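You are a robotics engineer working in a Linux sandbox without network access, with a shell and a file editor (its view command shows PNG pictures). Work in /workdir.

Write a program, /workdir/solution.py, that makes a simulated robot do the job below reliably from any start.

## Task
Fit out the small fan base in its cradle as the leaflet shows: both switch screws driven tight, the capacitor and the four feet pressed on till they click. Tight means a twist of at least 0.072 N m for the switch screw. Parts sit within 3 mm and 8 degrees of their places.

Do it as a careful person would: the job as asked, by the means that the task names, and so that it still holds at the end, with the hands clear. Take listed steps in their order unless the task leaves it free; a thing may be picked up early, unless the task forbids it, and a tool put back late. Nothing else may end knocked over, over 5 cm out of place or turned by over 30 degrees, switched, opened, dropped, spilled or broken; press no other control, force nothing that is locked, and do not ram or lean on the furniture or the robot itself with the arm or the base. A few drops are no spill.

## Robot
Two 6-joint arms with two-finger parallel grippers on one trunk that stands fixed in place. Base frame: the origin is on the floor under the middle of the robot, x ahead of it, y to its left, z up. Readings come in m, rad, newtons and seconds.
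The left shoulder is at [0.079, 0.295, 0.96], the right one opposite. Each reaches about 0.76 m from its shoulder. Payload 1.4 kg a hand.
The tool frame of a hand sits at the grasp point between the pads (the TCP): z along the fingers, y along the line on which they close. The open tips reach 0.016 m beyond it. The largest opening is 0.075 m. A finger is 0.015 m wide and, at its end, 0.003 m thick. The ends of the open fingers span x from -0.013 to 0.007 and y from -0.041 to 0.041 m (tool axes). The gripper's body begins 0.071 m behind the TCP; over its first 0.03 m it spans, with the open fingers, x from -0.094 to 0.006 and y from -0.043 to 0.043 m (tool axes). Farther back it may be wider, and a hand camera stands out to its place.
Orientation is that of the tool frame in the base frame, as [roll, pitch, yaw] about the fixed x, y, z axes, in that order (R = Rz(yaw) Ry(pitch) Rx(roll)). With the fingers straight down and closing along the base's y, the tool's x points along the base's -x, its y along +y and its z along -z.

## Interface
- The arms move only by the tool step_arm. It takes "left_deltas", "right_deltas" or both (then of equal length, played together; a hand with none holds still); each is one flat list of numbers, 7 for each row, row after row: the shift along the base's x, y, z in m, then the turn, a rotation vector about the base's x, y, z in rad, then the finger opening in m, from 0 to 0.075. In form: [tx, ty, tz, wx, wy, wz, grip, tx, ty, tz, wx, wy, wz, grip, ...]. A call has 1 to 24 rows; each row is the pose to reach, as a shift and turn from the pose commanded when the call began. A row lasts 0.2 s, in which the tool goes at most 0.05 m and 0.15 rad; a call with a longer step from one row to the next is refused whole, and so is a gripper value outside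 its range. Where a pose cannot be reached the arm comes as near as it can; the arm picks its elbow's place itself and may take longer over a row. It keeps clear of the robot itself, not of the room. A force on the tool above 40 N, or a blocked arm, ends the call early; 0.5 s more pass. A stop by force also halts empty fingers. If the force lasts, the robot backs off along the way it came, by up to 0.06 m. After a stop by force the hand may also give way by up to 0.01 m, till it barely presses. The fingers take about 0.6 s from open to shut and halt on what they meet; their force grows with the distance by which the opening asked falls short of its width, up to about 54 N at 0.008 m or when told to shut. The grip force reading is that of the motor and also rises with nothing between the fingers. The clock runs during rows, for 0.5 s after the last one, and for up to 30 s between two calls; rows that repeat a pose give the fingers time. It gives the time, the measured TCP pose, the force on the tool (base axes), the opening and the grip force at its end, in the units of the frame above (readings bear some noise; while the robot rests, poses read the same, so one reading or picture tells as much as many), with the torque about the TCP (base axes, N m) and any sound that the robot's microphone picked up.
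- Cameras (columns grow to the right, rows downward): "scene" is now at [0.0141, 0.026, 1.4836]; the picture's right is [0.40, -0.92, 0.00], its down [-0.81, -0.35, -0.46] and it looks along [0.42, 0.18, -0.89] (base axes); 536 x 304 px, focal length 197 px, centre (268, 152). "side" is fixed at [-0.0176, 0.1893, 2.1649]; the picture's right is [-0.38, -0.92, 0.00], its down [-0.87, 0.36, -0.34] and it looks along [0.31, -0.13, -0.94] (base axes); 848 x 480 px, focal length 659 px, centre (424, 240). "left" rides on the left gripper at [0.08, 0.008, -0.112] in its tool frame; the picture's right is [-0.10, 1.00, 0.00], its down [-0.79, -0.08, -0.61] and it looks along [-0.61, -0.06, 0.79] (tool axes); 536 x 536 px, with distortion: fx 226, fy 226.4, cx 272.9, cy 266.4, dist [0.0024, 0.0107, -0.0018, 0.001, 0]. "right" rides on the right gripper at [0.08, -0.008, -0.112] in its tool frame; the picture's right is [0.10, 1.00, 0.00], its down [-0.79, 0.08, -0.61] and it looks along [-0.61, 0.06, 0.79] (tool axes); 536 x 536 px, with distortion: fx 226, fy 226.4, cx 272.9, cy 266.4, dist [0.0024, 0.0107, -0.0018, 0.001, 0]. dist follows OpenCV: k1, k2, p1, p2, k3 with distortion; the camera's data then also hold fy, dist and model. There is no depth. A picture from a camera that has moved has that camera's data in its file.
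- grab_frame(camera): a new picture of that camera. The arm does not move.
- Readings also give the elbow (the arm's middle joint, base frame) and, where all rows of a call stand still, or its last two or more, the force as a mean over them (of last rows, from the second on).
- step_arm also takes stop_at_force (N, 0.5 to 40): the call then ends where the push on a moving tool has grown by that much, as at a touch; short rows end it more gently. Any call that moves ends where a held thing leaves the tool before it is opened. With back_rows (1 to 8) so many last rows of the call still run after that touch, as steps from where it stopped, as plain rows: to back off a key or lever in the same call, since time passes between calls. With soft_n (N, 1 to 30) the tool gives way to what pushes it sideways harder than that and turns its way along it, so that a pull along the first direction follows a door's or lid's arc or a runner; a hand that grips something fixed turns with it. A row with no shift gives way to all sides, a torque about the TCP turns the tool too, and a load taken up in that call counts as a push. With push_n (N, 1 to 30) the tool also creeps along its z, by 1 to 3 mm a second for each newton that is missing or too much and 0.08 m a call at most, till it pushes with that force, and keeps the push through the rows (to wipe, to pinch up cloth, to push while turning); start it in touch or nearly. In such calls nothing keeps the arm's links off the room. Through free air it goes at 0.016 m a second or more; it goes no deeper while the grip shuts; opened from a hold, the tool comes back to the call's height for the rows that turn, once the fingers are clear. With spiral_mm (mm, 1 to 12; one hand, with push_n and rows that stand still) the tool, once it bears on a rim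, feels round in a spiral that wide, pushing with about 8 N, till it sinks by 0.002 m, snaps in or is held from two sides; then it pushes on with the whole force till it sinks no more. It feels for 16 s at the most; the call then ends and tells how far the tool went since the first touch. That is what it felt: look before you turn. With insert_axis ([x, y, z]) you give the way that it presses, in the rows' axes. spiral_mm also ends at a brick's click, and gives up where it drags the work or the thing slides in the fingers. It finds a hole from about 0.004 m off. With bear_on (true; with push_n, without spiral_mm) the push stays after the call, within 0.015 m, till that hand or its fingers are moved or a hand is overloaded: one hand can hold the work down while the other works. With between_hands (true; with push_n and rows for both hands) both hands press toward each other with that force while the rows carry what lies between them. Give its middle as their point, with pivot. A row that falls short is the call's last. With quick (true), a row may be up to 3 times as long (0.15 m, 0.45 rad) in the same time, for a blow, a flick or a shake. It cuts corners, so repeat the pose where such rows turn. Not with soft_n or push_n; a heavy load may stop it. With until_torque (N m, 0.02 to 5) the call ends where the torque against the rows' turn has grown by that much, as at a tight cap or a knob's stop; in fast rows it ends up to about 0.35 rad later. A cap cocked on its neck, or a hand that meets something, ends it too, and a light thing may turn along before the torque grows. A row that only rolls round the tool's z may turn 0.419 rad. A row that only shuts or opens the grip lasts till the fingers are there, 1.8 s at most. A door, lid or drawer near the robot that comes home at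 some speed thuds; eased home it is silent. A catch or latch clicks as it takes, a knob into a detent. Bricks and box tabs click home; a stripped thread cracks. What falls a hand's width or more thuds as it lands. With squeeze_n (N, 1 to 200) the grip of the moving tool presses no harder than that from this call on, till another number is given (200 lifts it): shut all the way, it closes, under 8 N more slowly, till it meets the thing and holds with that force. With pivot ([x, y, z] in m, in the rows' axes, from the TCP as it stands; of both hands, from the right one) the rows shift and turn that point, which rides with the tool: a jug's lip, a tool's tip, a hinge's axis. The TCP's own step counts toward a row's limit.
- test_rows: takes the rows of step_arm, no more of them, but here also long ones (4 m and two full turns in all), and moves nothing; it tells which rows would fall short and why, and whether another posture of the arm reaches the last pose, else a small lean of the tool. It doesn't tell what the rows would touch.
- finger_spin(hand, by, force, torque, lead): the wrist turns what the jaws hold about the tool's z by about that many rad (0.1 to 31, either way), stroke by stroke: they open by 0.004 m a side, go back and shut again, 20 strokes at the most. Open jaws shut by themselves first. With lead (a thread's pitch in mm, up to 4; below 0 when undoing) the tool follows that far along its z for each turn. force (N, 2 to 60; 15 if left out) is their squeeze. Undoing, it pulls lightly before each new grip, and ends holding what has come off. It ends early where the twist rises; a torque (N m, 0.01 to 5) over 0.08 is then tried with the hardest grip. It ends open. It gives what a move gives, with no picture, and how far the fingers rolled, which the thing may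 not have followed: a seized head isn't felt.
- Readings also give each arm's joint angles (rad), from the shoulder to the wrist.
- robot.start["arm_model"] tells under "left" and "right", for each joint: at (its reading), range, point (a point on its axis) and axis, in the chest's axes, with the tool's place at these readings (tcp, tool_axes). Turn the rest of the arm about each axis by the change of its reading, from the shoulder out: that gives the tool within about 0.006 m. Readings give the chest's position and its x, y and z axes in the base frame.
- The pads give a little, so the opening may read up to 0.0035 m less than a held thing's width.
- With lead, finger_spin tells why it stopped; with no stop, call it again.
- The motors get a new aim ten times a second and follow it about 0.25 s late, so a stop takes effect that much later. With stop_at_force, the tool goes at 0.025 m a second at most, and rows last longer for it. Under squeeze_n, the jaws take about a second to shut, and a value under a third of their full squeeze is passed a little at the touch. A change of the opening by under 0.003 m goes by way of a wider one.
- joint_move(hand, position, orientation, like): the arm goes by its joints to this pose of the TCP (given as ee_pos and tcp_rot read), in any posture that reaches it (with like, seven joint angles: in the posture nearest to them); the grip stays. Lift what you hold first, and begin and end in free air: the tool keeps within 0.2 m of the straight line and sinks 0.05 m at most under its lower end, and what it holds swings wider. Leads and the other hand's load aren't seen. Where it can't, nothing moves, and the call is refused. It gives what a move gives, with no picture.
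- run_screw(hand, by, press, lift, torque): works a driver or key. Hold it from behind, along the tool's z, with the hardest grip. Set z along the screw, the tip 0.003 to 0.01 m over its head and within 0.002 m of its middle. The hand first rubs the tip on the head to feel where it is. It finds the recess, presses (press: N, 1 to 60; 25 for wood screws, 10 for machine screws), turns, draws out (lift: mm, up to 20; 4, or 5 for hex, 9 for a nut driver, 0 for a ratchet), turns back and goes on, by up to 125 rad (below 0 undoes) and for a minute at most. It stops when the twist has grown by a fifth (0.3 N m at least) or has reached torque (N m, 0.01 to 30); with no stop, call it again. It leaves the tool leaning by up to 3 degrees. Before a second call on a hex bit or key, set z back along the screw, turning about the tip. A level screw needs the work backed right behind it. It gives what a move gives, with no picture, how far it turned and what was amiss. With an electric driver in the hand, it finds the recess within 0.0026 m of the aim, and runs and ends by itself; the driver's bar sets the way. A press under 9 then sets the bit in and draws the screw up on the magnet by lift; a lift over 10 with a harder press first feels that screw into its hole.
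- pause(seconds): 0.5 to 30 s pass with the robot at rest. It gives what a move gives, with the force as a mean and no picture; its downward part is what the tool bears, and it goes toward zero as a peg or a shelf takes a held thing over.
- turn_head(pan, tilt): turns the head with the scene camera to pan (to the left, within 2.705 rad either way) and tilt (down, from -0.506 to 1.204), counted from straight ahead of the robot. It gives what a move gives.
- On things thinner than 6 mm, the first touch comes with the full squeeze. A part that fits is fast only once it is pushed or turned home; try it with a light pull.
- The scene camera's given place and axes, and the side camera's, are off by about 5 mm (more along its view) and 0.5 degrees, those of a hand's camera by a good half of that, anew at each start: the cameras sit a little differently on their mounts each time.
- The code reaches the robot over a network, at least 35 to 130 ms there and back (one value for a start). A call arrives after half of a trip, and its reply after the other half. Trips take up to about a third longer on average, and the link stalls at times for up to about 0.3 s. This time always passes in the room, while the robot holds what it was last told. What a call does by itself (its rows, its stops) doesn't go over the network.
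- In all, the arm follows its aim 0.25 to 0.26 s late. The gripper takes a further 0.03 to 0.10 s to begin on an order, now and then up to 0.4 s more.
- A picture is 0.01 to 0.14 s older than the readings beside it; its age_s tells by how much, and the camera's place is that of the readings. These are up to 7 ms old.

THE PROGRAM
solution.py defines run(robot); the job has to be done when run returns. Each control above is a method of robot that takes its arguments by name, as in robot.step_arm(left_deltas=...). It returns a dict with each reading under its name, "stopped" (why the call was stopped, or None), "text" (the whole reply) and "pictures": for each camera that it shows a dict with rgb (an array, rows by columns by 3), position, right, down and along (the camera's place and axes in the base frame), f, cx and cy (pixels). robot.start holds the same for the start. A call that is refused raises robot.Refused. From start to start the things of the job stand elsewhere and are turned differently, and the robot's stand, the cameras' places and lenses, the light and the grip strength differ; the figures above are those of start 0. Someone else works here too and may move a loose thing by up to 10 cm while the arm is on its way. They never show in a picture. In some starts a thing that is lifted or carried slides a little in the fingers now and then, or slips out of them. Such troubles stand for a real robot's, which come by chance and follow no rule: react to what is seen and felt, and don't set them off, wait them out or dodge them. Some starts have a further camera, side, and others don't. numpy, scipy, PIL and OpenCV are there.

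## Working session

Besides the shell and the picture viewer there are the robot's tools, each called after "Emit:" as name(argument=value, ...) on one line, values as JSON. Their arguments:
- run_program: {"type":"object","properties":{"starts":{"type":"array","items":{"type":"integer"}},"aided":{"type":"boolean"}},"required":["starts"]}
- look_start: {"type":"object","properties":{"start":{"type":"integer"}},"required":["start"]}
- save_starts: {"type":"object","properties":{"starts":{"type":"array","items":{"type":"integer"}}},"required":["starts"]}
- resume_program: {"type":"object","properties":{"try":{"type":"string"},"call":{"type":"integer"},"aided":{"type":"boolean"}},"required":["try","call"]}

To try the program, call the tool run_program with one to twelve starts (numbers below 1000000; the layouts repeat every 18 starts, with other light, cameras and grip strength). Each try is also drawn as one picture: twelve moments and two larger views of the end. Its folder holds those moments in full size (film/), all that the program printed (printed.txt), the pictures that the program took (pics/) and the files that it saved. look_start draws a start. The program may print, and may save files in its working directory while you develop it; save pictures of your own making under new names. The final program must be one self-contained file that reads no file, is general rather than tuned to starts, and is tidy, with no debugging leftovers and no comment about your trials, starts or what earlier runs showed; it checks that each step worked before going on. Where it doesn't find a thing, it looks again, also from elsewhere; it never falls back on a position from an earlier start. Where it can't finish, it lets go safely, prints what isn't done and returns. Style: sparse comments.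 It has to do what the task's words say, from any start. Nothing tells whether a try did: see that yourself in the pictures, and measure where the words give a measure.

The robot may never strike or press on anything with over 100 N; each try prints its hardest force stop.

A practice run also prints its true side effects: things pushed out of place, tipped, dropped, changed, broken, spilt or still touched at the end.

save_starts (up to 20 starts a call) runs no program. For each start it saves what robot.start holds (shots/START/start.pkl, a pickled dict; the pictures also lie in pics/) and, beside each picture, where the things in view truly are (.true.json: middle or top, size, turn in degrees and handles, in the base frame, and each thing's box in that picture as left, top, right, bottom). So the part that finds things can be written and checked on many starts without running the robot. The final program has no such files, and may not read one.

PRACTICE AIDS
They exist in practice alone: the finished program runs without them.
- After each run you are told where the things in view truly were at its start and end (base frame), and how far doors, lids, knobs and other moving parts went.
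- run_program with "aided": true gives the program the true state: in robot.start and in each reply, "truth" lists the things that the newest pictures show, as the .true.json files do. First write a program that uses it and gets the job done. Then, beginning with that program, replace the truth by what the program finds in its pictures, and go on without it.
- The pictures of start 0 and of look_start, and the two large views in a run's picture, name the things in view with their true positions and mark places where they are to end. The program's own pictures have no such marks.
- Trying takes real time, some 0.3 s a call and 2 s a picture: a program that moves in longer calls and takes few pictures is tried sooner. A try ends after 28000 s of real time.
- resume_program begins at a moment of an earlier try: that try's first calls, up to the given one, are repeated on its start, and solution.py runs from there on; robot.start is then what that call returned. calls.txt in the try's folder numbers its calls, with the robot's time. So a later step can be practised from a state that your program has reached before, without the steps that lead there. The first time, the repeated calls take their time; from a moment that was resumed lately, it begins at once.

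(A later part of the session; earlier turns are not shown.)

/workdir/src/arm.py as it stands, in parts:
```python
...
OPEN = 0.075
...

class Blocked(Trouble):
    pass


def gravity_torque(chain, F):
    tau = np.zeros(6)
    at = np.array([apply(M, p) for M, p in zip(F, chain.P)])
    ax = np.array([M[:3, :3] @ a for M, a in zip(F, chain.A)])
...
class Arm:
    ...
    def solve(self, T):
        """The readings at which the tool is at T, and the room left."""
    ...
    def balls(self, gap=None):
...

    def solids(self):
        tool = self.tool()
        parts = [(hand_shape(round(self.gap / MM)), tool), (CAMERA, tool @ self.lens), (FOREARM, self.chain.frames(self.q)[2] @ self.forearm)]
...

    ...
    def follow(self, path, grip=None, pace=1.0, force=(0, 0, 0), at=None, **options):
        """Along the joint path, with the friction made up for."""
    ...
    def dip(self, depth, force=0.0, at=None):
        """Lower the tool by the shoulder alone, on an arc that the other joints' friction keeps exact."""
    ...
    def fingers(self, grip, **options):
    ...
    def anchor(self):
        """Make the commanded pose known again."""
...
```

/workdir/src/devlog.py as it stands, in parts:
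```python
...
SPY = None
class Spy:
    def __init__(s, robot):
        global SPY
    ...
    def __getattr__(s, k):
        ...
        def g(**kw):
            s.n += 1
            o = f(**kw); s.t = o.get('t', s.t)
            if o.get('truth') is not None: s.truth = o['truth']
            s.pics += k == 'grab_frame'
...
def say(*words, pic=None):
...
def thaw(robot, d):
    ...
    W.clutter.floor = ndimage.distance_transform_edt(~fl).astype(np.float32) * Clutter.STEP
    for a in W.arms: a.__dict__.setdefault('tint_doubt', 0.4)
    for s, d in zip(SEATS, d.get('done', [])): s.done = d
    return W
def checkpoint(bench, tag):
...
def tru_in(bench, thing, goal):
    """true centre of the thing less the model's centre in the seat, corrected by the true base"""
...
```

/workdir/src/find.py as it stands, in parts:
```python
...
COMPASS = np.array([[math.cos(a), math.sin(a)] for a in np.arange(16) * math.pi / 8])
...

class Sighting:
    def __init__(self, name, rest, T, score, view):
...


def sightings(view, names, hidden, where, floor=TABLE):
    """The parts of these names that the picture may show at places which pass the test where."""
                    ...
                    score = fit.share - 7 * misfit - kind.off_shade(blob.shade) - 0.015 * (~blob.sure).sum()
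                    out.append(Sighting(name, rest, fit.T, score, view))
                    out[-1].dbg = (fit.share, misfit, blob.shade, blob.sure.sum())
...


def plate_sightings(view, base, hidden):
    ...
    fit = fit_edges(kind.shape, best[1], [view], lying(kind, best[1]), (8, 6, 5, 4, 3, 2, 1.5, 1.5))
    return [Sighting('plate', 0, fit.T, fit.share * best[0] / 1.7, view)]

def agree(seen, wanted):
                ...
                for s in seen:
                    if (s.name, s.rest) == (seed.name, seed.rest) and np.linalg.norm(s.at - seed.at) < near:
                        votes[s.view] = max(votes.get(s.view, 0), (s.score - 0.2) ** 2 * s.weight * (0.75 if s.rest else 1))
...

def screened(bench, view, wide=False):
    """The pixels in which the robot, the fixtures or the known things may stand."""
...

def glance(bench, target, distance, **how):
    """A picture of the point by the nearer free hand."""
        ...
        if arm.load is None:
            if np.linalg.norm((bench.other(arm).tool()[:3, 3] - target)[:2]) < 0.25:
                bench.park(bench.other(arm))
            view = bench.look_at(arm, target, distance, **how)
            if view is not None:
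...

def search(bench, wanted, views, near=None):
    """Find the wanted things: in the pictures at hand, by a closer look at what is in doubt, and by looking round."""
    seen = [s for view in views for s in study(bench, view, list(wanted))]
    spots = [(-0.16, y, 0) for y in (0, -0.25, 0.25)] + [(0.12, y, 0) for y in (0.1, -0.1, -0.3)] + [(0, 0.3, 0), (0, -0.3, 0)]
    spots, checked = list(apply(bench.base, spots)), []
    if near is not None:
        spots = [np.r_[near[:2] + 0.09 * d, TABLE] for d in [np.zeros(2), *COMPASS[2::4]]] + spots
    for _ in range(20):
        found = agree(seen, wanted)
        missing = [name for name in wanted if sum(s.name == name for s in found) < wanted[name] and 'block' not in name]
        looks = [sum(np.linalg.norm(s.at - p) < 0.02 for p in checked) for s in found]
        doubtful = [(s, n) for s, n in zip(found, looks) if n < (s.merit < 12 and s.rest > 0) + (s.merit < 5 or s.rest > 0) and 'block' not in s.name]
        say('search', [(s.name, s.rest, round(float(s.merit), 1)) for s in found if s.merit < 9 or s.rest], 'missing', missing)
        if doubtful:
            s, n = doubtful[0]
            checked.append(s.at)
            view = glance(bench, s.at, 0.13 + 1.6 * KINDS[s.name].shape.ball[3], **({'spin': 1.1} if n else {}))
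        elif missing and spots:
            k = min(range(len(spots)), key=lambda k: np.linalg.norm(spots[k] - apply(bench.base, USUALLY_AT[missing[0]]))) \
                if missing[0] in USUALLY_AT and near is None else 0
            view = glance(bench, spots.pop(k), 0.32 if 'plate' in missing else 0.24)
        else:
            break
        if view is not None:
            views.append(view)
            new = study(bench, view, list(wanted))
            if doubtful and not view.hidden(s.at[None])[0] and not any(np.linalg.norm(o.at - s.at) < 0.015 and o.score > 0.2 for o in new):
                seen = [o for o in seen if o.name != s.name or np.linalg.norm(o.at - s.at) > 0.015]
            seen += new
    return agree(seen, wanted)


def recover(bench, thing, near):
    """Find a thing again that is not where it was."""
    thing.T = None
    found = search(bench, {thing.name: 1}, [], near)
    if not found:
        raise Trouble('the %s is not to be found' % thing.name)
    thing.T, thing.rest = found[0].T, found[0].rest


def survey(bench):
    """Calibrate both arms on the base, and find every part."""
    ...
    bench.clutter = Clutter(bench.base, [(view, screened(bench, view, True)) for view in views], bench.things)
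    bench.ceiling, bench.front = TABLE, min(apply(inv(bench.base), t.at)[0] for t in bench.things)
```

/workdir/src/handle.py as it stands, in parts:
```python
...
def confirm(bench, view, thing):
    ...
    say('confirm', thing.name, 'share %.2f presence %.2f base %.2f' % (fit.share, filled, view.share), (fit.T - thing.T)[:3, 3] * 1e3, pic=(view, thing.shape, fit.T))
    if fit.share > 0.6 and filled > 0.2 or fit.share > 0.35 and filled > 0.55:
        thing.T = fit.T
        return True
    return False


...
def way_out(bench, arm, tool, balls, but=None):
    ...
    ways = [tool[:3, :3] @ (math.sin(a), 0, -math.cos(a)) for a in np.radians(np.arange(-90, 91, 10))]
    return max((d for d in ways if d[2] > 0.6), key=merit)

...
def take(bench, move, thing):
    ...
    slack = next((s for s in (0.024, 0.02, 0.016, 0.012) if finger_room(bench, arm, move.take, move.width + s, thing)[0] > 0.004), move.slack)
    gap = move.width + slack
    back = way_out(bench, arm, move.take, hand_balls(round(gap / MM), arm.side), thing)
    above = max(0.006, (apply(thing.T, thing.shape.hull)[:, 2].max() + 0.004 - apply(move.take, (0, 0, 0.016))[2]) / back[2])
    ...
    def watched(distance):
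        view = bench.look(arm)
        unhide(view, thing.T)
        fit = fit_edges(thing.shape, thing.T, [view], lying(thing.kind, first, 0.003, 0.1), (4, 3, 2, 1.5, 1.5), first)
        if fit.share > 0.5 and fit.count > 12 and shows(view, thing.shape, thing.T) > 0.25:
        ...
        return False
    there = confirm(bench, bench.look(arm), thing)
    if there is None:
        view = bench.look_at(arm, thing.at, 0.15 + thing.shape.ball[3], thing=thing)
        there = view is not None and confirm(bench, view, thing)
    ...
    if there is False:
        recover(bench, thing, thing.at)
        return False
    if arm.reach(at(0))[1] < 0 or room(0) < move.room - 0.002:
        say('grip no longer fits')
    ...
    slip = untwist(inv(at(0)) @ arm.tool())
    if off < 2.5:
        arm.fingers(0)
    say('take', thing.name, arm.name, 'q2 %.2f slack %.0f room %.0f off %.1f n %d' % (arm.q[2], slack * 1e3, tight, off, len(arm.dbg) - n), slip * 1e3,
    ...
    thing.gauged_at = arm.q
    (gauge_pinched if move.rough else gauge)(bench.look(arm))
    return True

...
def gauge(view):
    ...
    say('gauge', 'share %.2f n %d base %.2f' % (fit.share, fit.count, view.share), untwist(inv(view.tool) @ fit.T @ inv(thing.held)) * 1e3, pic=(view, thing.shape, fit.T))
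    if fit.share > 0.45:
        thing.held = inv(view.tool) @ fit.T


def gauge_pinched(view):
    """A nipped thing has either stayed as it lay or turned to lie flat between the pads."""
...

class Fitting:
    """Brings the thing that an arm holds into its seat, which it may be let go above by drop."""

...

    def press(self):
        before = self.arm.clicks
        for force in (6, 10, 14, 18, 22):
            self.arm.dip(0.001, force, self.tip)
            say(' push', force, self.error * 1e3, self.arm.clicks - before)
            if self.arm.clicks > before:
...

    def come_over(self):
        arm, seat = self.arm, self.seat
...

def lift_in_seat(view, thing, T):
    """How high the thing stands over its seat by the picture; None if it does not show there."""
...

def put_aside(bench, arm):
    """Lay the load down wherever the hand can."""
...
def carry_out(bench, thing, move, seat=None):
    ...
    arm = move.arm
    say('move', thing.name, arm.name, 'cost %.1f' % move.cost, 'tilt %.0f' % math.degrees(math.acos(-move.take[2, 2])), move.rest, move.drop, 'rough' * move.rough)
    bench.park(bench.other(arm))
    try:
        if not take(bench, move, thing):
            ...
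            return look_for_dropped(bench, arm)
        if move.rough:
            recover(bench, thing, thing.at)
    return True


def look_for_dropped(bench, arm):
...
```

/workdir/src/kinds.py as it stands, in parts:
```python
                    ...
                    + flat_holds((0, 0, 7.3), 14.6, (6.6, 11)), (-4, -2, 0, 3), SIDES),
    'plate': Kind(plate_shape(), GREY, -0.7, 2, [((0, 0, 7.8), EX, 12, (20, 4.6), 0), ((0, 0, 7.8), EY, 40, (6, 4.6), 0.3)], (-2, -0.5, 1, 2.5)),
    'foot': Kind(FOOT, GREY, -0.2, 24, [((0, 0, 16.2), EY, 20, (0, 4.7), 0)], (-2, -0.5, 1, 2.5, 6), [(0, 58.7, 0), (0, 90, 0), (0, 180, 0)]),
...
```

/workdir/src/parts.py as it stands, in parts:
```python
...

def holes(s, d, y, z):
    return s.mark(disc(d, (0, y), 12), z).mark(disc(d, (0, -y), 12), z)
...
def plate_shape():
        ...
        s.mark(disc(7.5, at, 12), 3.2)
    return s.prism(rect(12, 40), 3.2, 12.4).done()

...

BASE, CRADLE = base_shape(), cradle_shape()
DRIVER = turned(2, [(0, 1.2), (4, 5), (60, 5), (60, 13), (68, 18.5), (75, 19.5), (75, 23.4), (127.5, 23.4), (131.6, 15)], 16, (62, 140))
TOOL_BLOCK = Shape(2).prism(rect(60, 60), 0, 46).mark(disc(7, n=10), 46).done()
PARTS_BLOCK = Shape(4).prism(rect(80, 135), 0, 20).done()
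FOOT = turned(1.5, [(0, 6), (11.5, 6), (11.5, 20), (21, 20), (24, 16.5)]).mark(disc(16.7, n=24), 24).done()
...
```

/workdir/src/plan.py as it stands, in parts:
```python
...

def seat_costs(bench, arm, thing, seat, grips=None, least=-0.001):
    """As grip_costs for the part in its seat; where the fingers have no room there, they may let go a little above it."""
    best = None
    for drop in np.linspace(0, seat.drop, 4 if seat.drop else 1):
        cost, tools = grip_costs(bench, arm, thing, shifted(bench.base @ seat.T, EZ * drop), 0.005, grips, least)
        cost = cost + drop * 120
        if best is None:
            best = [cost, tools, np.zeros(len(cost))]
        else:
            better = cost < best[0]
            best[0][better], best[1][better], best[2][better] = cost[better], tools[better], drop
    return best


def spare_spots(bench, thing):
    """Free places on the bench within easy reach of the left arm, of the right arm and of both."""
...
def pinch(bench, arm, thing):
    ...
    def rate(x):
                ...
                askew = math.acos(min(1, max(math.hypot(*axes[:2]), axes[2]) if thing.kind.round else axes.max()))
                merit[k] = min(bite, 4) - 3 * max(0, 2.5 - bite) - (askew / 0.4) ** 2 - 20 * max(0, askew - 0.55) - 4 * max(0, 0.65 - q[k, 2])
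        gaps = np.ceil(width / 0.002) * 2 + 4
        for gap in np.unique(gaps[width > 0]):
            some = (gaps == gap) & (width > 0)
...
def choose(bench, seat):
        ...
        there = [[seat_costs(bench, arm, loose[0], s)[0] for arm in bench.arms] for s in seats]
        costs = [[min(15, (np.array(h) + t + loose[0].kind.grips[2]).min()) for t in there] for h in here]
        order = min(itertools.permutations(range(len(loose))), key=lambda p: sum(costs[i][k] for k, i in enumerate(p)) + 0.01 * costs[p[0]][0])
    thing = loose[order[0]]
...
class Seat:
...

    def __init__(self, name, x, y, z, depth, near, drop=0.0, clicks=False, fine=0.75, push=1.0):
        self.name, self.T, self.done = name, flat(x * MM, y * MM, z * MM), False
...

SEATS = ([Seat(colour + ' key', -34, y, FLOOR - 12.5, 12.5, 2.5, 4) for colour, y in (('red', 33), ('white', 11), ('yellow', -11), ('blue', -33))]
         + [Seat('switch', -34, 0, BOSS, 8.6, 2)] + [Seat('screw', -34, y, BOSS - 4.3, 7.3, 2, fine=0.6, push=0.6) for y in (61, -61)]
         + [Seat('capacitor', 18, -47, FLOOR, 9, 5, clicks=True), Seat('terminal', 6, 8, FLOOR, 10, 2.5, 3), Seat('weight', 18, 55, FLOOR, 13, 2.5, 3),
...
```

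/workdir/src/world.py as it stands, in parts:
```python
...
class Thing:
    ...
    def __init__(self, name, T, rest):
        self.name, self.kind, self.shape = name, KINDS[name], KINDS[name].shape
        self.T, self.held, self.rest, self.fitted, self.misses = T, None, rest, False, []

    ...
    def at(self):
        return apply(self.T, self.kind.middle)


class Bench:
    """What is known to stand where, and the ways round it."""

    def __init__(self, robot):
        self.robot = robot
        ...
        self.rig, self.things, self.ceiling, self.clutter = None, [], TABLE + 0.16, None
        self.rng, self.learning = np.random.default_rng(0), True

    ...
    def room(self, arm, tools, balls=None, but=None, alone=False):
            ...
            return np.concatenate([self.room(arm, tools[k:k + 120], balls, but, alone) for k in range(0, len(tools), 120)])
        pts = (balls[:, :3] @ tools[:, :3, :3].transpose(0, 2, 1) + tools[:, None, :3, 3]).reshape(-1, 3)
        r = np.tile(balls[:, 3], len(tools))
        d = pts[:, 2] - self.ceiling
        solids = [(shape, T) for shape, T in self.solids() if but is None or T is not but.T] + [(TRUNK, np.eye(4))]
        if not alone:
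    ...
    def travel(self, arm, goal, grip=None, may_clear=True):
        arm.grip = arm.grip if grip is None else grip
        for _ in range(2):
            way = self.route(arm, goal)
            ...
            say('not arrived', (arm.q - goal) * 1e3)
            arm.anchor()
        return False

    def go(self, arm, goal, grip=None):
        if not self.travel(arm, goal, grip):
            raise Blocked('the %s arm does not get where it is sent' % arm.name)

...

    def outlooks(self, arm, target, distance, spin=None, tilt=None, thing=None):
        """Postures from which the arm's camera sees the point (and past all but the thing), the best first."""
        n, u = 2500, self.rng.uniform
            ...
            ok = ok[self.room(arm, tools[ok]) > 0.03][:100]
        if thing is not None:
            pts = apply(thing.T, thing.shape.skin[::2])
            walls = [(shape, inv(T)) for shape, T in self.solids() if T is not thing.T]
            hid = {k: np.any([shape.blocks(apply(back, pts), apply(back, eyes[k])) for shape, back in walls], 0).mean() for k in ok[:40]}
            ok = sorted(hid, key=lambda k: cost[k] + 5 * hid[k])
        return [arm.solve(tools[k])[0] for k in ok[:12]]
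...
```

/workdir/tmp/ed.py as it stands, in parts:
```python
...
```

```bash
cd /workdir && cp -r src tmp/src_029 && cat > tmp/ch1.py <<'EOF'
exec(open('/workdir/tmp/ed.py').read())
# dev cap
sub('devlog',"class Spy:\n","class Enough(BaseException): pass\nCAP = 1e9\nclass Spy:\n")
sub('devlog',"            s.n += 1\n","            s.n += 1\n            if s.t > CAP: raise Enough()\n")
# rib
sub('parts',"s.prism(rect(12, 40), 3.2, 12.4)","s.prism(rect(14, 48), 3.2, 12.4)")
sub('kinds',"[((0, 0, 7.8), EX, 12, (20, 4.6), 0), ((0, 0, 7.8), EY, 40, (6, 4.6), 0.3)]","[((0, 0, 7.8), EX, 14, (24, 4.6), 0), ((0, 0, 7.8), EY, 48, (7, 4.6), 0.3)]")
# room
redef('world',"        pts = (balls[:, :3] @ tools","        solids = [(shape, T) for shape",'''        pts, r = balls[:, :3] @ tools[:, :3, :3].transpose(0, 2, 1) + tools[:, None, :3, 3], balls[:, 3]
        if arm is not None:
            pts, r = np.concatenate([pts, arm.wrist_motor(tools)[:, None]], 1), np.r_[r, 0.038]
        d = pts[..., 2] - self.ceiling
        if arm is not None and self.rig:
            # the wall is thinner than the gaps between the balls, so what lies across it has to pass over it
            back = inv(self.base)
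            tips = beyond_wall(apply(back, tools[:, :3] @ (0, 0, 0.012, 1)))[:, None]
            across = (beyond_wall(pts @ back[:3, :3].T + back[:3, 3]) * tips < 0) & (abs(tips) > 0.008)
            d[across] = np.minimum(d[across], pts[across, 2] - TABLE - RIM * MM)
        pts, r, d = pts.reshape(-1, 3), np.tile(r, len(tools)), d.ravel()
''')
sub('parts',"def holes(s, d, y, z):",'''def beyond_wall(pts):
    """How far outside the base's wall the points lie, seen from above."""
    corner = abs(pts[..., :2]) - (0.0504, 0.0754)
    return np.linalg.norm(corner.clip(0), axis=-1) + corner.max(-1).clip(None, 0) - 0.0233


def holes(s, d, y, z):''')
sub('arm',"    def solids(self):\n        tool = self.tool()",'''    def wrist_motor(self, tools):
        wrist = tools[:, :3] @ np.r_[self.chain.wrist_in_tool, 1]
        out = np.cross(tools[:, :3, 2], np.cross(EZ, wrist - self.root))
        return wrist + 0.04 * out / (np.linalg.norm(out, axis=1)[:, None] + 1e-9)

    def solids(self):
        tool = self.tool()''')
# travel
sub('world',"arm.grip = arm.grip if grip is None else grip\n        for _ in range(2):","arm.grip = arm.grip if grip is None else min(grip, OPEN)\n        for _ in range(2):")
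sub('world',"            arm.anchor()\n        return False\n\n    def go","            arm.anchor()\n            if may_clear:\n                self.park(self.other(arm))\n        return False\n\n    def go")
sub('find',"            if np.linalg.norm((bench.other(arm).tool()[:3, 3] - target)[:2]) < 0.25:\n                bench.park(bench.other(arm))\n","            bench.park(bench.other(arm))\n")
sub('handle',"return max((d for d in ways if d[2] > 0.6), key=merit)","return max([d for d in ways if d[2] > 0.6] or [EZ], key=merit)")
sub('handle',"math.acos(-move.take[2, 2])","math.acos(min(1, -move.take[2, 2]))")
sub('handle',"    gap = move.width + slack\n","    gap = min(move.width + slack, OPEN)\n")
sub('handle',"    if off < 2.5:\n","    if off < 3 + move.rough:\n")
sub('plan',"- 4 * max(0, 0.65 - q[k, 2])\n","- 4 * max(0, 0.65 - q[k, 2])\n                merit[k] -= 30 * (width[k] > 0.06)\n")
# seat ways
redef('plan',"def seat_costs(","def spare_spots(",'''def seat_costs(bench, arm, thing, seat, grips=None, least=-0.001):
    """As grip_costs for the part in its seat; where that is hard on the hand, it may let go a little above it or aslant."""
    options = []
    for drop, lean in seat.ways:
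        cost, tools = grip_costs(bench, arm, thing, shifted(bench.base @ seat.T @ pose(rot(-EY * lean)), EZ * drop), 0.005, grips, least)
        options.append((cost + drop * 120 + lean * 15, tools, np.full(len(cost), drop)))
    cost, tools, drops = (np.array(column) for column in zip(*options))
    best = cost.argmin(0), np.arange(cost.shape[1])
    return cost[best], tools[best], drops[best]


''')
redef('plan',"    def __init__(self, name, x, y, z, depth, near,","SEATS = (",'''    def __init__(self, name, x, y, z, depth, near, drop=0.0, clicks=False, fine=0.75, push=1.0, leans=()):
        self.name, self.T, self.done = name, flat(x * MM, y * MM, z * MM), False
        self.depth, self.near, self.clicks, self.fine, self.push = depth * MM, near * MM, clicks, fine, push
        self.ways = [(d * MM, 0) for d in np.linspace(0, drop, 4 if drop else 1)] + [(lean * 0.01, lean) for lean in leans]


''')
sub('plan',"[Seat('switch', -34, 0, BOSS, 8.6, 2)] + [Seat('screw'","[Seat('switch', -34, 0, BOSS, 8.6, 2, leans=(0.05, 0.1))]\n         + [Seat('screw'")
EOF
python tmp/ch1.py && grep -n "seat.drop\|\.drop" src/*.py | cut -c1-150; sed -n 34,46p src/kin.py
```

```text
src/handle.py:253:        self.bench, self.arm, self.thing, self.seat, self.goal, self.drop = bench, arm, arm.load, seat, goal, drop
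src/handle.py:315:        low = max(seat.depth - 0.006, self.drop - 0.001, -0.002)
src/handle.py:323:            if height < self.drop + seat.near or turn and height > seat.depth - 0.002:
src/handle.py:325:            arm.shake([arm.q, self.at(max(self.drop - 0.001, height - 0.005))], [0.9] * 4, -EZ * force, self.tip)
src/handle.py:327:        if height < self.drop + seat.near:
src/handle.py:416:    say('move', thing.name, arm.name, 'cost %.1f' % move.cost, 'tilt %.0f' % math.degrees(math.acos(min(1, -move.take[2, 2]))), move
src/plan.py:58:        self.cost, self.arm, self.G, self.width, self.take, self.put, self.rest, self.drop = cost, arm, G, width, take, put, rest, drop
def inv(T):
    return pose(T[:3, :3].T, -T[:3, :3].T @ T[:3, 3])


def apply(T, pts):
    return np.asarray(pts, float) @ T[:3, :3].T + T[:3, 3]


def unit(v):
    v = np.asarray(v, float)
    return v / (np.linalg.norm(v) + 1e-12)
```

```bash
cd /workdir && for f in runs/02[7-9]*/log.txt; do awk '/ push /{p=$4; l=$0; last=$NF} / IN /{if (p!="") printf "%s:%s ", $4, p; p=""} /no click/{printf "NOCLICK "; p=""}' $f; done; echo; grep -h " check " runs/02[7-9]*/log.txt | grep -E "foot|screw|switch|plate" | cut -c1-150
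```

```text
capacitor:6 foot:6 foot:6 NOCLICK NOCLICK NOCLICK NOCLICK NOCLICK NOCLICK NOCLICK NOCLICK NOCLICK NOCLICK NOCLICK NOCLICK NOCLICK NOCLICK foot:6 foot:6 NOCLICK NOCLICK NOCLICK NOCLICK NOCLICK NOCLICK NOCLICK NOCLICK NOCLICK foot:6 foot:6 NOCLICK NOCLICK NOCLICK NOCLICK NOCLICK NOCLICK NOCLICK NOCLICK NOCLICK NOCLICK NOCLICK NOCLICK NOCLICK NOCLICK NOCLICK NOCLICK foot:6 foot:6 
776 755s check switch share 0.94 n 227 base 0.99 [ 0.2  0.3  0.2 -8.5 15.8  3.3] TRUE [-6, 1, 0] tilt 0
95 166s check foot share 0.97 n 60 base 0.96 [ -0.2   0.1   1.5  -7.3 -13.9   0. ] TRUE [2, -11, -1] tilt 0
144 218s check foot share 0.70 n 60 base 0.88 [ 0.1  0.1  0.5 -3.9 14.4 -0. ] TRUE [-1, -13, -1] tilt 0
628 665s check foot share 0.73 n 60 base 0.98 [ 0.   0.2  0.5 -1.7 -3.8 -0. ] TRUE [1, -10, -1] tilt 0
1011 1020s check foot share 0.83 n 60 base 0.98 [-0.2 -0.   1.2 -2.6 -3.8  0. ] TRUE [-3, -9, -1] tilt 0
96 149s check switch share 0.93 n 245 base 0.96 [ -0.3  -0.2  -0.2 -11.3 -27.    1.6] TRUE [10, 0, 0] tilt 0
145 200s check screw share 0.51 n 37 base 0.92 [-0.1 -0.1 -2.1  4.2 -6.1 -0. ] TRUE [-4, -6, -15] tilt 78
99 169s check switch share 0.94 n 226 base 0.99 [  0.1   0.3  -0.1 -13.8  -8.8  -5.6] TRUE [13, -2, 0] tilt 0
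175 251s check screw share 0.44 n 36 base 0.97 [  0.3   0.3   3.6 -17.4  19.3   0. ] TRUE [15, -1, 3] tilt 42
409 484s check screw share 0.33 n 36 base 0.96 [ 0.2  0.1  2.9 -4.1 11.1  0. ] TRUE [48, -26, -15] tilt 78
96 171s check switch share 0.91 n 245 base 0.99 [-0.3  0.2  0.3  6.8  5.5 -0.5] TRUE [0, -11, 0] tilt 0
214 286s check screw share 0.86 n 36 base 0.94 [ -0.   -0.1   0.5   4.4 -10.    0. ] TRUE [2, -10, 0] tilt 0
88 139s check switch share 0.89 n 249 base 0.98 [ 0.4  0.3  0.7  7.8 -8.7 -1.9] TRUE [0, -3, 0] tilt 0
211 270s check plate share 0.71 n 207 base 0.96 [ 0.   0.1  1.8  2.1 -0.9 -1. ] TRUE [2, 3, 0] tilt 0
312 361s check foot share 0.80 n 55 base 0.81 [-0.1 -0.1 -1.2 -1.5 18.2  0. ] TRUE [1, 3, -1] tilt 0
703 689s check foot share 0.86 n 56 base 0.86 [-0.1 -0.3 -1.1 -1.3 19.4  0. ] TRUE [4, 3, -1] tilt 0
364 404s check plate share 0.70 n 213 base 1.00 [ 0.2  0.3  1.6  3.8  3.7 -0.1] TRUE [-12, 8, 0] tilt 0
789 874s check foot share 0.53 n 68 base 1.00 [ 0.  -0.  -2.6 -5.4  1.4  0. ] TRUE [-13, 9, -1] tilt 0
957 1066s check foot share 0.80 n 55 base 0.73 [-0.1 -0.6 -1.9 32.3 -6.1 -0.2] TRUE [-9, 9, -1] tilt 0
1873 1978s check foot share 0.57 n 63 base 1.00 [-0.1  0.1 -1.1 -2.  -3.8 -0. ] TRUE [-12, 6, -1] tilt 0
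1922 2037s check foot share 0.69 n 84 base 0.86 [  0.2  -0.    0.4  -3.9 -10.4  -0. ] TRUE [-9, 6, -1] tilt 0
255 328s check switch share 0.92 n 230 base 0.95 [ 0.3  0.   1.9 23.2  1.1 -3. ] TRUE [-15, 16, 0] tilt 0
519 562s check foot share 0.95 n 77 base 0.69 [ 0.2 -0.1 -1.5  9.1 49.8  0. ] TRUE [2, -2, -1] tilt 0
438 473s check switch share 0.00 n 201 base 0.07 [-0.01 -0.    0.18  0.83 -0.71 -0.76] TRUE [-14, 10, 2] tilt 14
158 237s check switch share 0.93 n 225 base 1.00 [ -0.2   0.4   0.3   0.7 -24.4  -3.6] TRUE [5, 5, 0] tilt 0
759 774s check plate share 0.69 n 223 base 0.84 [ 0.3  0.9  0.9  0.8  4.4 -0.3] TRUE [-3, -2, 0] tilt 0
806 820s check foot share 0.83 n 53 base 0.87 [  0.    0.   -1.  -15.5   8.7   0. ] TRUE [-4, -1, -1] tilt 0
879 890s check foot share 0.94 n 53 base 0.91 [ -0.   -0.   -0.7 -14.9   9.   -0. ] TRUE [-1, -2, -1] tilt 0
84 140s check switch share 0.98 n 221 base 0.87 [-0.4  0.1  0.2 -2.4  0.9  3.4] TRUE [2, -2, 0] tilt 0
347 490s check screw share 0.89 n 36 base 0.99 [ -0.1   0.1   1.4  -4.3 -10.4  -0. ] TRUE [3, -3, 0] tilt 0
555 688s check screw share 0.70 n 37 base 0.81 [-0.  -0.1  0.9 10.  -6.6 -0. ] TRUE [2, -2, 0] tilt 0
66 106s check switch share 0.90 n 229 base 0.98 [ -0.4   0.1  -0.   -6.1 -13.7  -0.4] TRUE [-6, 1, 0] tilt 0
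112 150s check screw share 0.86 n 36 base 0.94 [-0.1 -0.1  1.1  6.9 -5.5  0. ] TRUE [-5, 2, 0] tilt 0
417 424s check screw share 0.75 n 36 base 0.93 [-0.   0.   0.4 -1.3 -1.2  0. ] TRUE [-6, 1, 0] tilt 0
75 123s check switch share 0.92 n 212 base 0.99 [-0.3  0.4 -0.4 -8.7  7.8  0.8] TRUE [0, -10, 0] tilt 0
190 273s check screw share 0.93 n 30 base 0.93 [-0.  -0.   0.5  0.2 -9.5 -0. ] TRUE [3, -10, 0] tilt 0
```

```bash
cd /workdir && cat > tmp/ch2.py <<'EOF'
exec(open('/workdir/tmp/ed.py').read())
# ---- world
sub('world',"        self.rng, self.learning = np.random.default_rng(0), True","        self.rng, self.learning, self.sighted = np.random.default_rng(0), True, []")
sub('world',"if but is None or T is not but.T] + [(TRUNK, np.eye(4))]","if but is None or T is not but.T] + self.sighted + [(TRUNK, np.eye(4))]")
sub('world',"self.T, self.held, self.rest, self.fitted, self.misses = T, None, rest, False, []","self.T, self.held, self.rest, self.fitted, self.misses, self.doubted = T, None, rest, False, [], False")
sub('world',"""        return apply(self.T, self.kind.middle)

""","""        return apply(self.T, self.kind.middle)

    @property
    def skin(self):
        return apply(self.T, self.shape.skin[::2])

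""")
sub('world','''spin=None, tilt=None, thing=None):
        """Postures from which the arm's camera sees the point (and past all but the thing), the best first."""''','''spin=None, tilt=None, show=None):
        """Postures from which the arm's camera faces the target, the best first. show: points that should not be hidden."""''')
redef('world',"        if thing is not None:\n            pts = apply(thing.T","            ok = sorted(hid",'''        if show is not None:
            walls = [(shape, inv(T)) for shape, T in self.solids() + self.sighted if shape.depth(apply(inv(T), [target]))[0] > 0]
            hid = {k: np.any([shape.blocks(apply(back, show), apply(back, eyes[k])) for shape, back in walls], 0).mean() for k in ok[:40]}
''')
sub('handle',"thing.shape.ball[3], thing=thing)","thing.shape.ball[3], show=thing.skin)")
# ---- find
redef('find',"class Sighting:","def sightings(",'''class Sighting(Thing):
    def __init__(self, name, rest, fit, score, view):
        super().__init__(name, fit.T, rest)
        self.share, self.score, self.view, self.middle = fit.share, score, view, self.at
        self.weight = 1 / np.linalg.norm(self.middle - view.T[:3, 3]) ** 2

    def matches(self, other, within):
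        return (self.name, self.rest) == (other.name, other.rest) and math.dist(self.middle, other.middle) < within


''')
sub('find',"Sighting(name, rest, fit.T, score, view)","Sighting(name, rest, fit, score, view)")
sub('find',"Sighting('plate', 0, fit.T, ","Sighting('plate', 0, fit, ")
sub('find',"                    if (s.name, s.rest) == (seed.name, seed.rest) and np.linalg.norm(s.at - seed.at) < near:","                    if s.matches(seed, near):")
redef('find',"def screened(","def glance(",'''def screened(bench, view, wide=False, but=()):
    """The pixels in which the robot, the fixtures or the known things may stand."""
    if not hasattr(view, 'odd'):
        sort_colours(bench, view)
    hands, rest, leaflet = np.zeros((3,) + view.odd.shape, np.uint8)
    paint(view, hands, hand_shape(round(view.gap / MM)), view.tool)
    paint(view, hands, hand_shape(round(view.beside[1] / MM)), view.beside[0])
    for shape, T in bench.solids():
        if shape not in but:
            paint(view, leaflet if shape is LEAFLET else rest, shape, T)
    leaflet = grown(leaflet, 2) & ~np.isin(view.colour, (YELLOW, WOOD, BENCH))
    return grown(hands, 4) | leaflet | (grown(rest, 3) if wide else grown(rest & view.odd, 1))


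def floor_sightings(bench, view, names):
    """What has fallen into the base stands out against its teal floor."""
    inner, blank = copy.copy(view), np.zeros((2,) + view.odd.shape, np.uint8)
    plain = np.isin(view.colour, (TEAL, MAT))
    inner.odd, inner.colour = ~plain, np.where(plain, BENCH, view.colour)
    hidden = screened(bench, inner, but=(BASE, CRADLE)) | (paint(view, blank[0], INSIDE, bench.base) == 0) | grown(paint(view, blank[1], HOLES, bench.base), 1)
    return sightings(inner, names, hidden, lambda p: beyond_wall(apply(inv(bench.base), p)) < 0, TABLE + FLOOR * MM)


def study(bench, view, names):
    def on_bench(p):
        x, y, _ = apply(inv(bench.base), p)
        return -0.35 < x < 0.3 and -0.55 < y < 0.45 and np.linalg.norm(p - view.T[:3, 3]) < 0.55

    bench.dress(view)
    view.hiders += [(BASE, bench.base, 0), (CRADLE, bench.base, 0)]
    hidden, small = screened(bench, view), [name for name in names if name != 'plate']
    seen = sightings(view, small, hidden, on_bench)
    seen += plate_sightings(view, bench.base, hidden) if 'plate' in names else []
    seen += floor_sightings(bench, view, small) if bench.things else []
    vars(view).pop('img', None)
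    return seen


''')
sub('parts',"BASE, CRADLE = base_shape(), cradle_shape()\n","""BASE, CRADLE = base_shape(), cradle_shape()
INSIDE = Shape().prism(rect(140, 190, 20), FLOOR, FLOOR + 20, edges='').done()
HOLES = Shape().prism(rect(21, 83, 0, (-34, 0)), FLOOR - 1, FLOOR, edges='').prism(disc(24, (44, 0)), FLOOR - 1, FLOOR, edges='').done()
""")
redef('find',"def search(","def survey(",'''def search(bench, wanted, views, near=None):
    """Find the wanted things: in the pictures at hand, by a closer look at what is in doubt, and by looking round."""
    seen = [s for view in views for s in study(bench, view, list(wanted))]
    spots = [(-0.16, y, 0) for y in (0, -0.25, 0.25)] + [(0.115, y, 0) for y in (0.05, -0.05, 0.15, -0.15, -0.3)] + [(0, 0.3, 0), (0, -0.3, 0)]
    spots, checked = list(apply(bench.base, spots)), []
    if near is not None:
        spots = [np.r_[near[:2] + 0.09 * d, TABLE] for d in [np.zeros(2), *COMPASS[2::4]]] + spots
    for _ in range(28):
        found = [s for s in agree(seen, wanted) if s.merit > 0.15]
        missing = [name for name in wanted if sum(s.name == name for s in found) < wanted[name] and 'block' not in name]
        if not bench.things and any(s.name == 'driver' and s.merit > 3 for s in found):
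            bench.sighted, bench.ceiling = [(s.shape, s.T) for s in found], TABLE + 0.045
        looks = [sum(math.dist(s.at, p) < 0.02 for p in checked) for s in found]
        doubtful = [(s, n) for s, n in zip(found, looks) if n < (s.merit < 12 and s.rest > 0) + (s.merit < 5 or s.rest > 0) and 'block' not in s.name]
        say('search', [(s.name, s.rest, round(float(s.merit), 1)) for s in found if s.merit < 9 or s.rest], 'missing', missing)
        if doubtful:
            s, n = doubtful[0]
            checked.append(s.at)
            view = glance(bench, s.at, 0.13 + 1.6 * s.shape.ball[3], show=s.skin, spin=1.1 if n else None)
        elif missing and spots:
            k = min(range(len(spots)), key=lambda k: np.linalg.norm(spots[k] - apply(bench.base, USUALLY_AT[missing[0]]))) \\
                if missing[0] in USUALLY_AT and near is None else 0
            spot = spots.pop(k)
            spot = spot + EZ * (FLOOR * MM * (beyond_wall(apply(inv(bench.base), spot)) < 0) + 0.005)
            view = glance(bench, spot, 0.32 if 'plate' in missing else 0.22, show=spot + np.c_[COMPASS * 0.02, np.zeros(16)])
        else:
            break
        if view is not None:
            views.append(view)
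            new = study(bench, view, list(wanted))
            if doubtful and not view.hidden(s.at[None])[0] and not any(o.matches(s, 0.008 + 0.1 * s.shape.ball[3]) and o.score > 0.3 for o in new):
                for o in seen:
                    o.weight *= 0.01 if o.matches(s, 0.015) else 1
            seen += new
    return agree(seen, wanted)


def recover(bench, thing, near, views=()):
    """Find a thing again that is not where it was."""
    thing.T = None
    found = search(bench, {thing.name: 1}, list(views), near)
    if not found or found[0].merit < 0.15:
        raise Missing('the %s is not to be found' % thing.name)
    thing.T, thing.rest = found[0].T, found[0].rest


''')
sub('find',"    bench.ceiling, bench.front = TABLE,","    bench.sighted, bench.ceiling, bench.front = [], TABLE,")
sub('arm',"class Blocked(Trouble):\n    pass\n","class Blocked(Trouble):\n    pass\n\n\nclass Missing(Trouble):\n    pass\n")
# ---- handle
sub('handle','''    if fit.share > 0.6 and filled > 0.2 or fit.share > 0.35 and filled > 0.55:
        thing.T = fit.T
        return True
    return False
''','''    if not (fit.share > 0.6 and filled > 0.2 or fit.share > 0.35 and filled > 0.55):
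        return False
    at, thing.T = thing.at, None
    rivals = study(bench, view, [thing.name]) if fit.share < 0.8 and len(thing.kind.rests) > 1 else []
    thing.T = fit.T
    return not any(s.rest != thing.rest and math.dist(s.at, at) < 0.02 and s.score > 0.3 and s.share > fit.share + 0.15 for s in rivals)
''')
sub('handle',"""    there = confirm(bench, bench.look(arm), thing)
    if there is None:""","""    view = bench.look(arm)
    there = confirm(bench, view, thing)
    if there is None:""")
sub('handle',"        recover(bench, thing, thing.at)\n        return False\n    if arm.reach","        recover(bench, thing, thing.at, [view] if view else [])\n        return False\n    if arm.reach")
sub('handle',"""    (gauge_pinched if move.rough else gauge)(bench.look(arm))
""","""    if move.rough:
        gauge_pinched(bench.look(arm))
    elif not gauge(bench.look(arm)) and not thing.doubted:
        move.put, move.rough, thing.doubted = None, True, True
""")
sub('handle',"""    if fit.share > 0.45:
        thing.held = inv(view.tool) @ fit.T


def gauge_pinched""","""    if fit.share < 0.55:
        pivot, stiff = pose(None, apply(thing.held, thing.kind.middle)), in_hand(thing, (EX * 0.002, EZ * 0.002), (0.02, 0.15, 0.05))
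        starts = [view.tool @ pivot @ pose(rot(EY * a)) @ inv(pivot) @ thing.held for a in (-0.9, -0.6, -0.3, 0.3, 0.6, 0.9)]
        other = best_fit(view, thing.shape, starts, stiff, None, (5, 4, 3, 2, 1.5, 1.5))
        say(' regauge', 'share %.2f n %d' % (other.share, other.count), untwist(inv(view.tool) @ other.T @ inv(thing.held)) * 1e3)
        fit = other if other.share > max(0.65, fit.share + 0.25) else fit
    if fit.share > 0.45:
        thing.held = inv(view.tool) @ fit.T
    return fit.share > 0.45


def gauge_pinched""")
redef('handle',"    def press(self):","    def come_over",'''    def press(self):
        """True if the part is as good as home; a slanting finger may bear on something just before the click."""
        return press(self.arm, self.tip, (6, 10, 14)) or self.see(' no click') < 0.003

''')
sub('handle',"class Fitting:\n",'''def press(arm, tip, forces):
    """Push down harder and harder; True at a click."""
    before = arm.clicks
    for force in forces:
        arm.dip(0.001, force, tip)
        say(' push', force, arm.clicks - before)
        if arm.clicks > before:
            return True
    return False


class Fitting:
''')
redef('handle',"def lift_in_seat(","def put_aside(",'''def push_home(bench, thing, forces):
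    """Press on the thing's top with the tips of the shut fingers. True at a click."""
    top, G = EZ * thing.shape.hull[:, 2].max(), []
    for yaw, lean in itertools.product(np.arange(0, 2 * math.pi / len(thing.kind.turns), math.pi / 12), np.radians(np.arange(-50, 51, 10))):
        R = rot(EZ * yaw) @ rot(EY * lean) @ DOWN
        G.append(pose(R, top - R @ (0.00575 if R[2, 0] < -0.01 else -0.0043 if R[2, 0] > 0.01 else 0.0007, 0, 0.016)))
    options = [(arm, *grip_costs(bench, arm, thing, thing.T, 0, (np.array(G), np.zeros(len(G))))) for arm in bench.arms]
    arm, cost, tools = min(options, key=lambda o: o[1].min())
    if not np.isfinite(cost.min()):
        return False
    tool = tools[cost.argmin()]
    tip = apply(inv(tool) @ thing.T, top)
    say('push home', thing.name, arm.name, 'cost %.1f tilt %.0f' % (cost.min(), math.degrees(math.acos(min(1, -tool[2, 2])))))

    def watched():
        bench.look(arm)
        return tool

    bench.park(bench.other(arm))
    bench.go(arm, bench.raised(arm, arm.solve(tool)[0], 0.03), 0)
    arm.follow([arm.solve(shifted(watched(), EZ * 0.01))[0]], pace=0.3)
    clicks = arm.clicks
    if aim(arm, watched, tip, 0.007, 1.3, 50, 150, 5) < 3:
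        arm.dip((arm.tool() - tool)[2, 3] + 0.001)
        if arm.clicks == clicks:
            press(arm, tip, forces)
        say(' pushed', (arm.tool() - watched())[:3, 3] * 1e3, arm.clicks - clicks)
    back_off(bench, arm, thing)
    return arm.clicks > clicks


def sits(view, thing):
    """Whether the picture shows the thing down in its seat."""
    unhide(view, thing.T)
    stiff = [0.0006, 0.0006, 0.004, 0.04, 0.04, 0.001 if thing.kind.round else 0.03]
    fit = best_fit(view, thing.shape, [shifted(thing.T, EZ * h * MM) for h in (0, 3, 6, 9, 12)], stiff, thing.T)
    say('check', thing.name, 'share %.2f n %d base %.2f' % (fit.share, fit.count, view.share), untwist(inv(thing.T) @ fit.T) * 1e3, tru_in(None, thing, thing.T), pic=(view, thing.shape, fit.T))
    return fit.share > 0.6 and fit.count > 20 and (fit.T - thing.T)[2, 3] < 0.0025 and fit.T[2, 2] > math.cos(0.09)


def near_seat(views, thing):
    """The pose of a thing that has stayed on or near its seat, by these pictures together; None if it does not show there."""
    lean, pivot = min(0.45, 0.008 / thing.shape.ball[3]), pose(None, thing.kind.middle)
    ways = [(np.zeros(2), np.zeros(2))] + [(d * 0.003, d[::-1] * (-s, s)) for d in COMPASS[::2] for s in (0, lean)]
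    starts = [thing.T @ pivot @ pose(rot((*turn, 0)), (*shift, h * MM)) @ inv(pivot) for shift, turn in ways for h in (0, 5, 10)]
    stiff = [0.003, 0.003, 0.005, 0.2, 0.2, 0.001 if thing.kind.round else 0.15]
    fit = max((fit_edges(thing.shape, T, views, stiff, (4, 3, 2, 1.5, 1.5)) for T in starts), key=lambda fit: fit.score)
    say('near seat', thing.name, 'share %.2f n %d' % (fit.share, fit.count), untwist(inv(thing.T) @ fit.T) * 1e3, pic=[(view, thing.shape, fit.T) for view in views])
    return fit.T if fit.share > 0.55 and fit.count > 20 * len(views) else None


def check_seat(bench, arm, thing):
    """True if the thing sits. One that stands proud is pushed down; one that lies amiss is found anew."""
    if sits(bench.look(arm), thing):
        return True
    seat, at = thing.T, thing.at
    for last in (False, True):
        views = []
        for spin in (None, 1.1, -1.1):
            view = glance(bench, at, 0.14 + thing.shape.ball[3], show=thing.skin, spin=spin) if len(views) < 2 else None
            if view is not None:
                if sits(view, thing):
                    return True
                views.append(view)
        T = near_seat(views, thing) if views else None
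        if T is None:
            try:
                recover(bench, thing, at, views)
            except Missing:
                thing.T = seat
            return math.dist(thing.at, at) < 0.002
        shift, turn = apply(T, thing.kind.middle) - at, np.linalg.norm(rotvec(T[:3, :3] @ seat[:3, :3].T))
        if np.linalg.norm(shift) < 0.0025 and turn < 0.1:
            return True
        if last or thing.name == 'screw' or np.linalg.norm(shift[:2]) > 0.003 or turn > 0.2:
            thing.T, thing.rest = T, 0
            return False
        push_home(bench, thing, (3, 6))


def insert(bench, arm, seat):
    thing, clicks = arm.load, arm.clicks
    cost, tools, drop = seat_costs(bench, arm, thing, seat, (inv(thing.held)[None], np.array([thing.width])), -0.003)
    if not np.isfinite(cost[0]):
        say('held badly')
        return False
    goal = shifted(tools[0] @ thing.held, -EZ * drop[0])
    if not Fitting(bench, arm, seat, goal, drop[0]).run():
        return False
    release(bench, arm)
    thing.T = nearest_turn(thing.kind, bench.base @ seat.T, goal)
    if seat.clicks:
        seat.clicked = arm.clicks > clicks or any(push_home(bench, thing, (6, 10, 14, 18)) for _ in range(2))
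    thing.fitted = seat.clicked or check_seat(bench, arm, thing)
    return thing.fitted


''')
sub('plan',"self.name, self.T, self.done = name, flat(x * MM, y * MM, z * MM), False","self.name, self.T, self.done, self.clicked = name, flat(x * MM, y * MM, z * MM), False, False")
sub('plan',"""        costs = [[min(15, (np.array(h) + t + loose[0].kind.grips[2]).min()) for t in there] for h in here]
""","""        costs = np.array([[min(15, (np.array(h) + t + loose[0].kind.grips[2]).min()) for t in there] for h in here])
        costs[:, 0] -= [50 * (math.dist(t.at, apply(bench.base @ seat.T, t.kind.middle)) < 0.02) for t in loose]
""")
sub('devlog',"    for a in W.arms: a.__dict__.setdefault('tint_doubt', 0.4)\n","    for a in W.arms: a.__dict__.setdefault('tint_doubt', 0.4)\n    W.__dict__.setdefault('sighted', [])\n")
EOF
python tmp/ch2.py && sed -n '/^def put_aside/,/^def look_for/p' src/handle.py
```

```text
def put_aside(bench, arm):
    """Lay the load down wherever the hand can."""
    thing, best = arm.load, (np.inf,)
    grips = inv(thing.held)[None], np.array([thing.width])
    for spot in spare_spots(bench, thing):
        for index, rest in enumerate(thing.kind.rests):
            for yaw in np.arange(0, 2 * math.pi, math.pi / 6):
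                cost, tools = grip_costs(bench, arm, thing, flat(spot[0], spot[1], TABLE, yaw) @ rest, 0.009, grips, -0.001)
                best = min(best, (cost[0] + 3 * (index > 0), tools[0], index), key=lambda b: b[0])
    if not np.isfinite(best[0]):
        raise Trouble('no place to lay down the ' + thing.name)
    set_down(bench, arm, best[1] @ thing.held, best[2])


def carry_out(bench, thing, move, seat=None):
    """Make the move and cope with what goes amiss. True if the thing has been taken."""
    arm = move.arm
    say('move', thing.name, arm.name, 'cost %.1f' % move.cost, 'tilt %.0f' % math.degrees(math.acos(min(1, -move.take[2, 2]))), move.rest, move.drop, 'rough' * move.rough)
    bench.park(bench.other(arm))
    try:
        if not take(bench, move, thing):
            return False
        if move.put is not None and move.rest is None:
            seat.done = insert(bench, arm, seat)
        elif move.put is not None and arm.reach(move.put @ inv(move.G) @ inv(thing.held))[1] > 0:
            set_down(bench, arm, move.put @ inv(move.G), move.rest)
    except Blocked:
        say('BLOCKED')
        arm.anchor()
        if arm.load is None:
            return False
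    except Dropped:
        return look_for_dropped(bench, arm)
    if arm.load:
        try:
            put_aside(bench, arm)
        except Dropped:
            return look_for_dropped(bench, arm)
        if move.rough:
            recover(bench, thing, thing.at)
    return True


def look_for_dropped(bench, arm):
```

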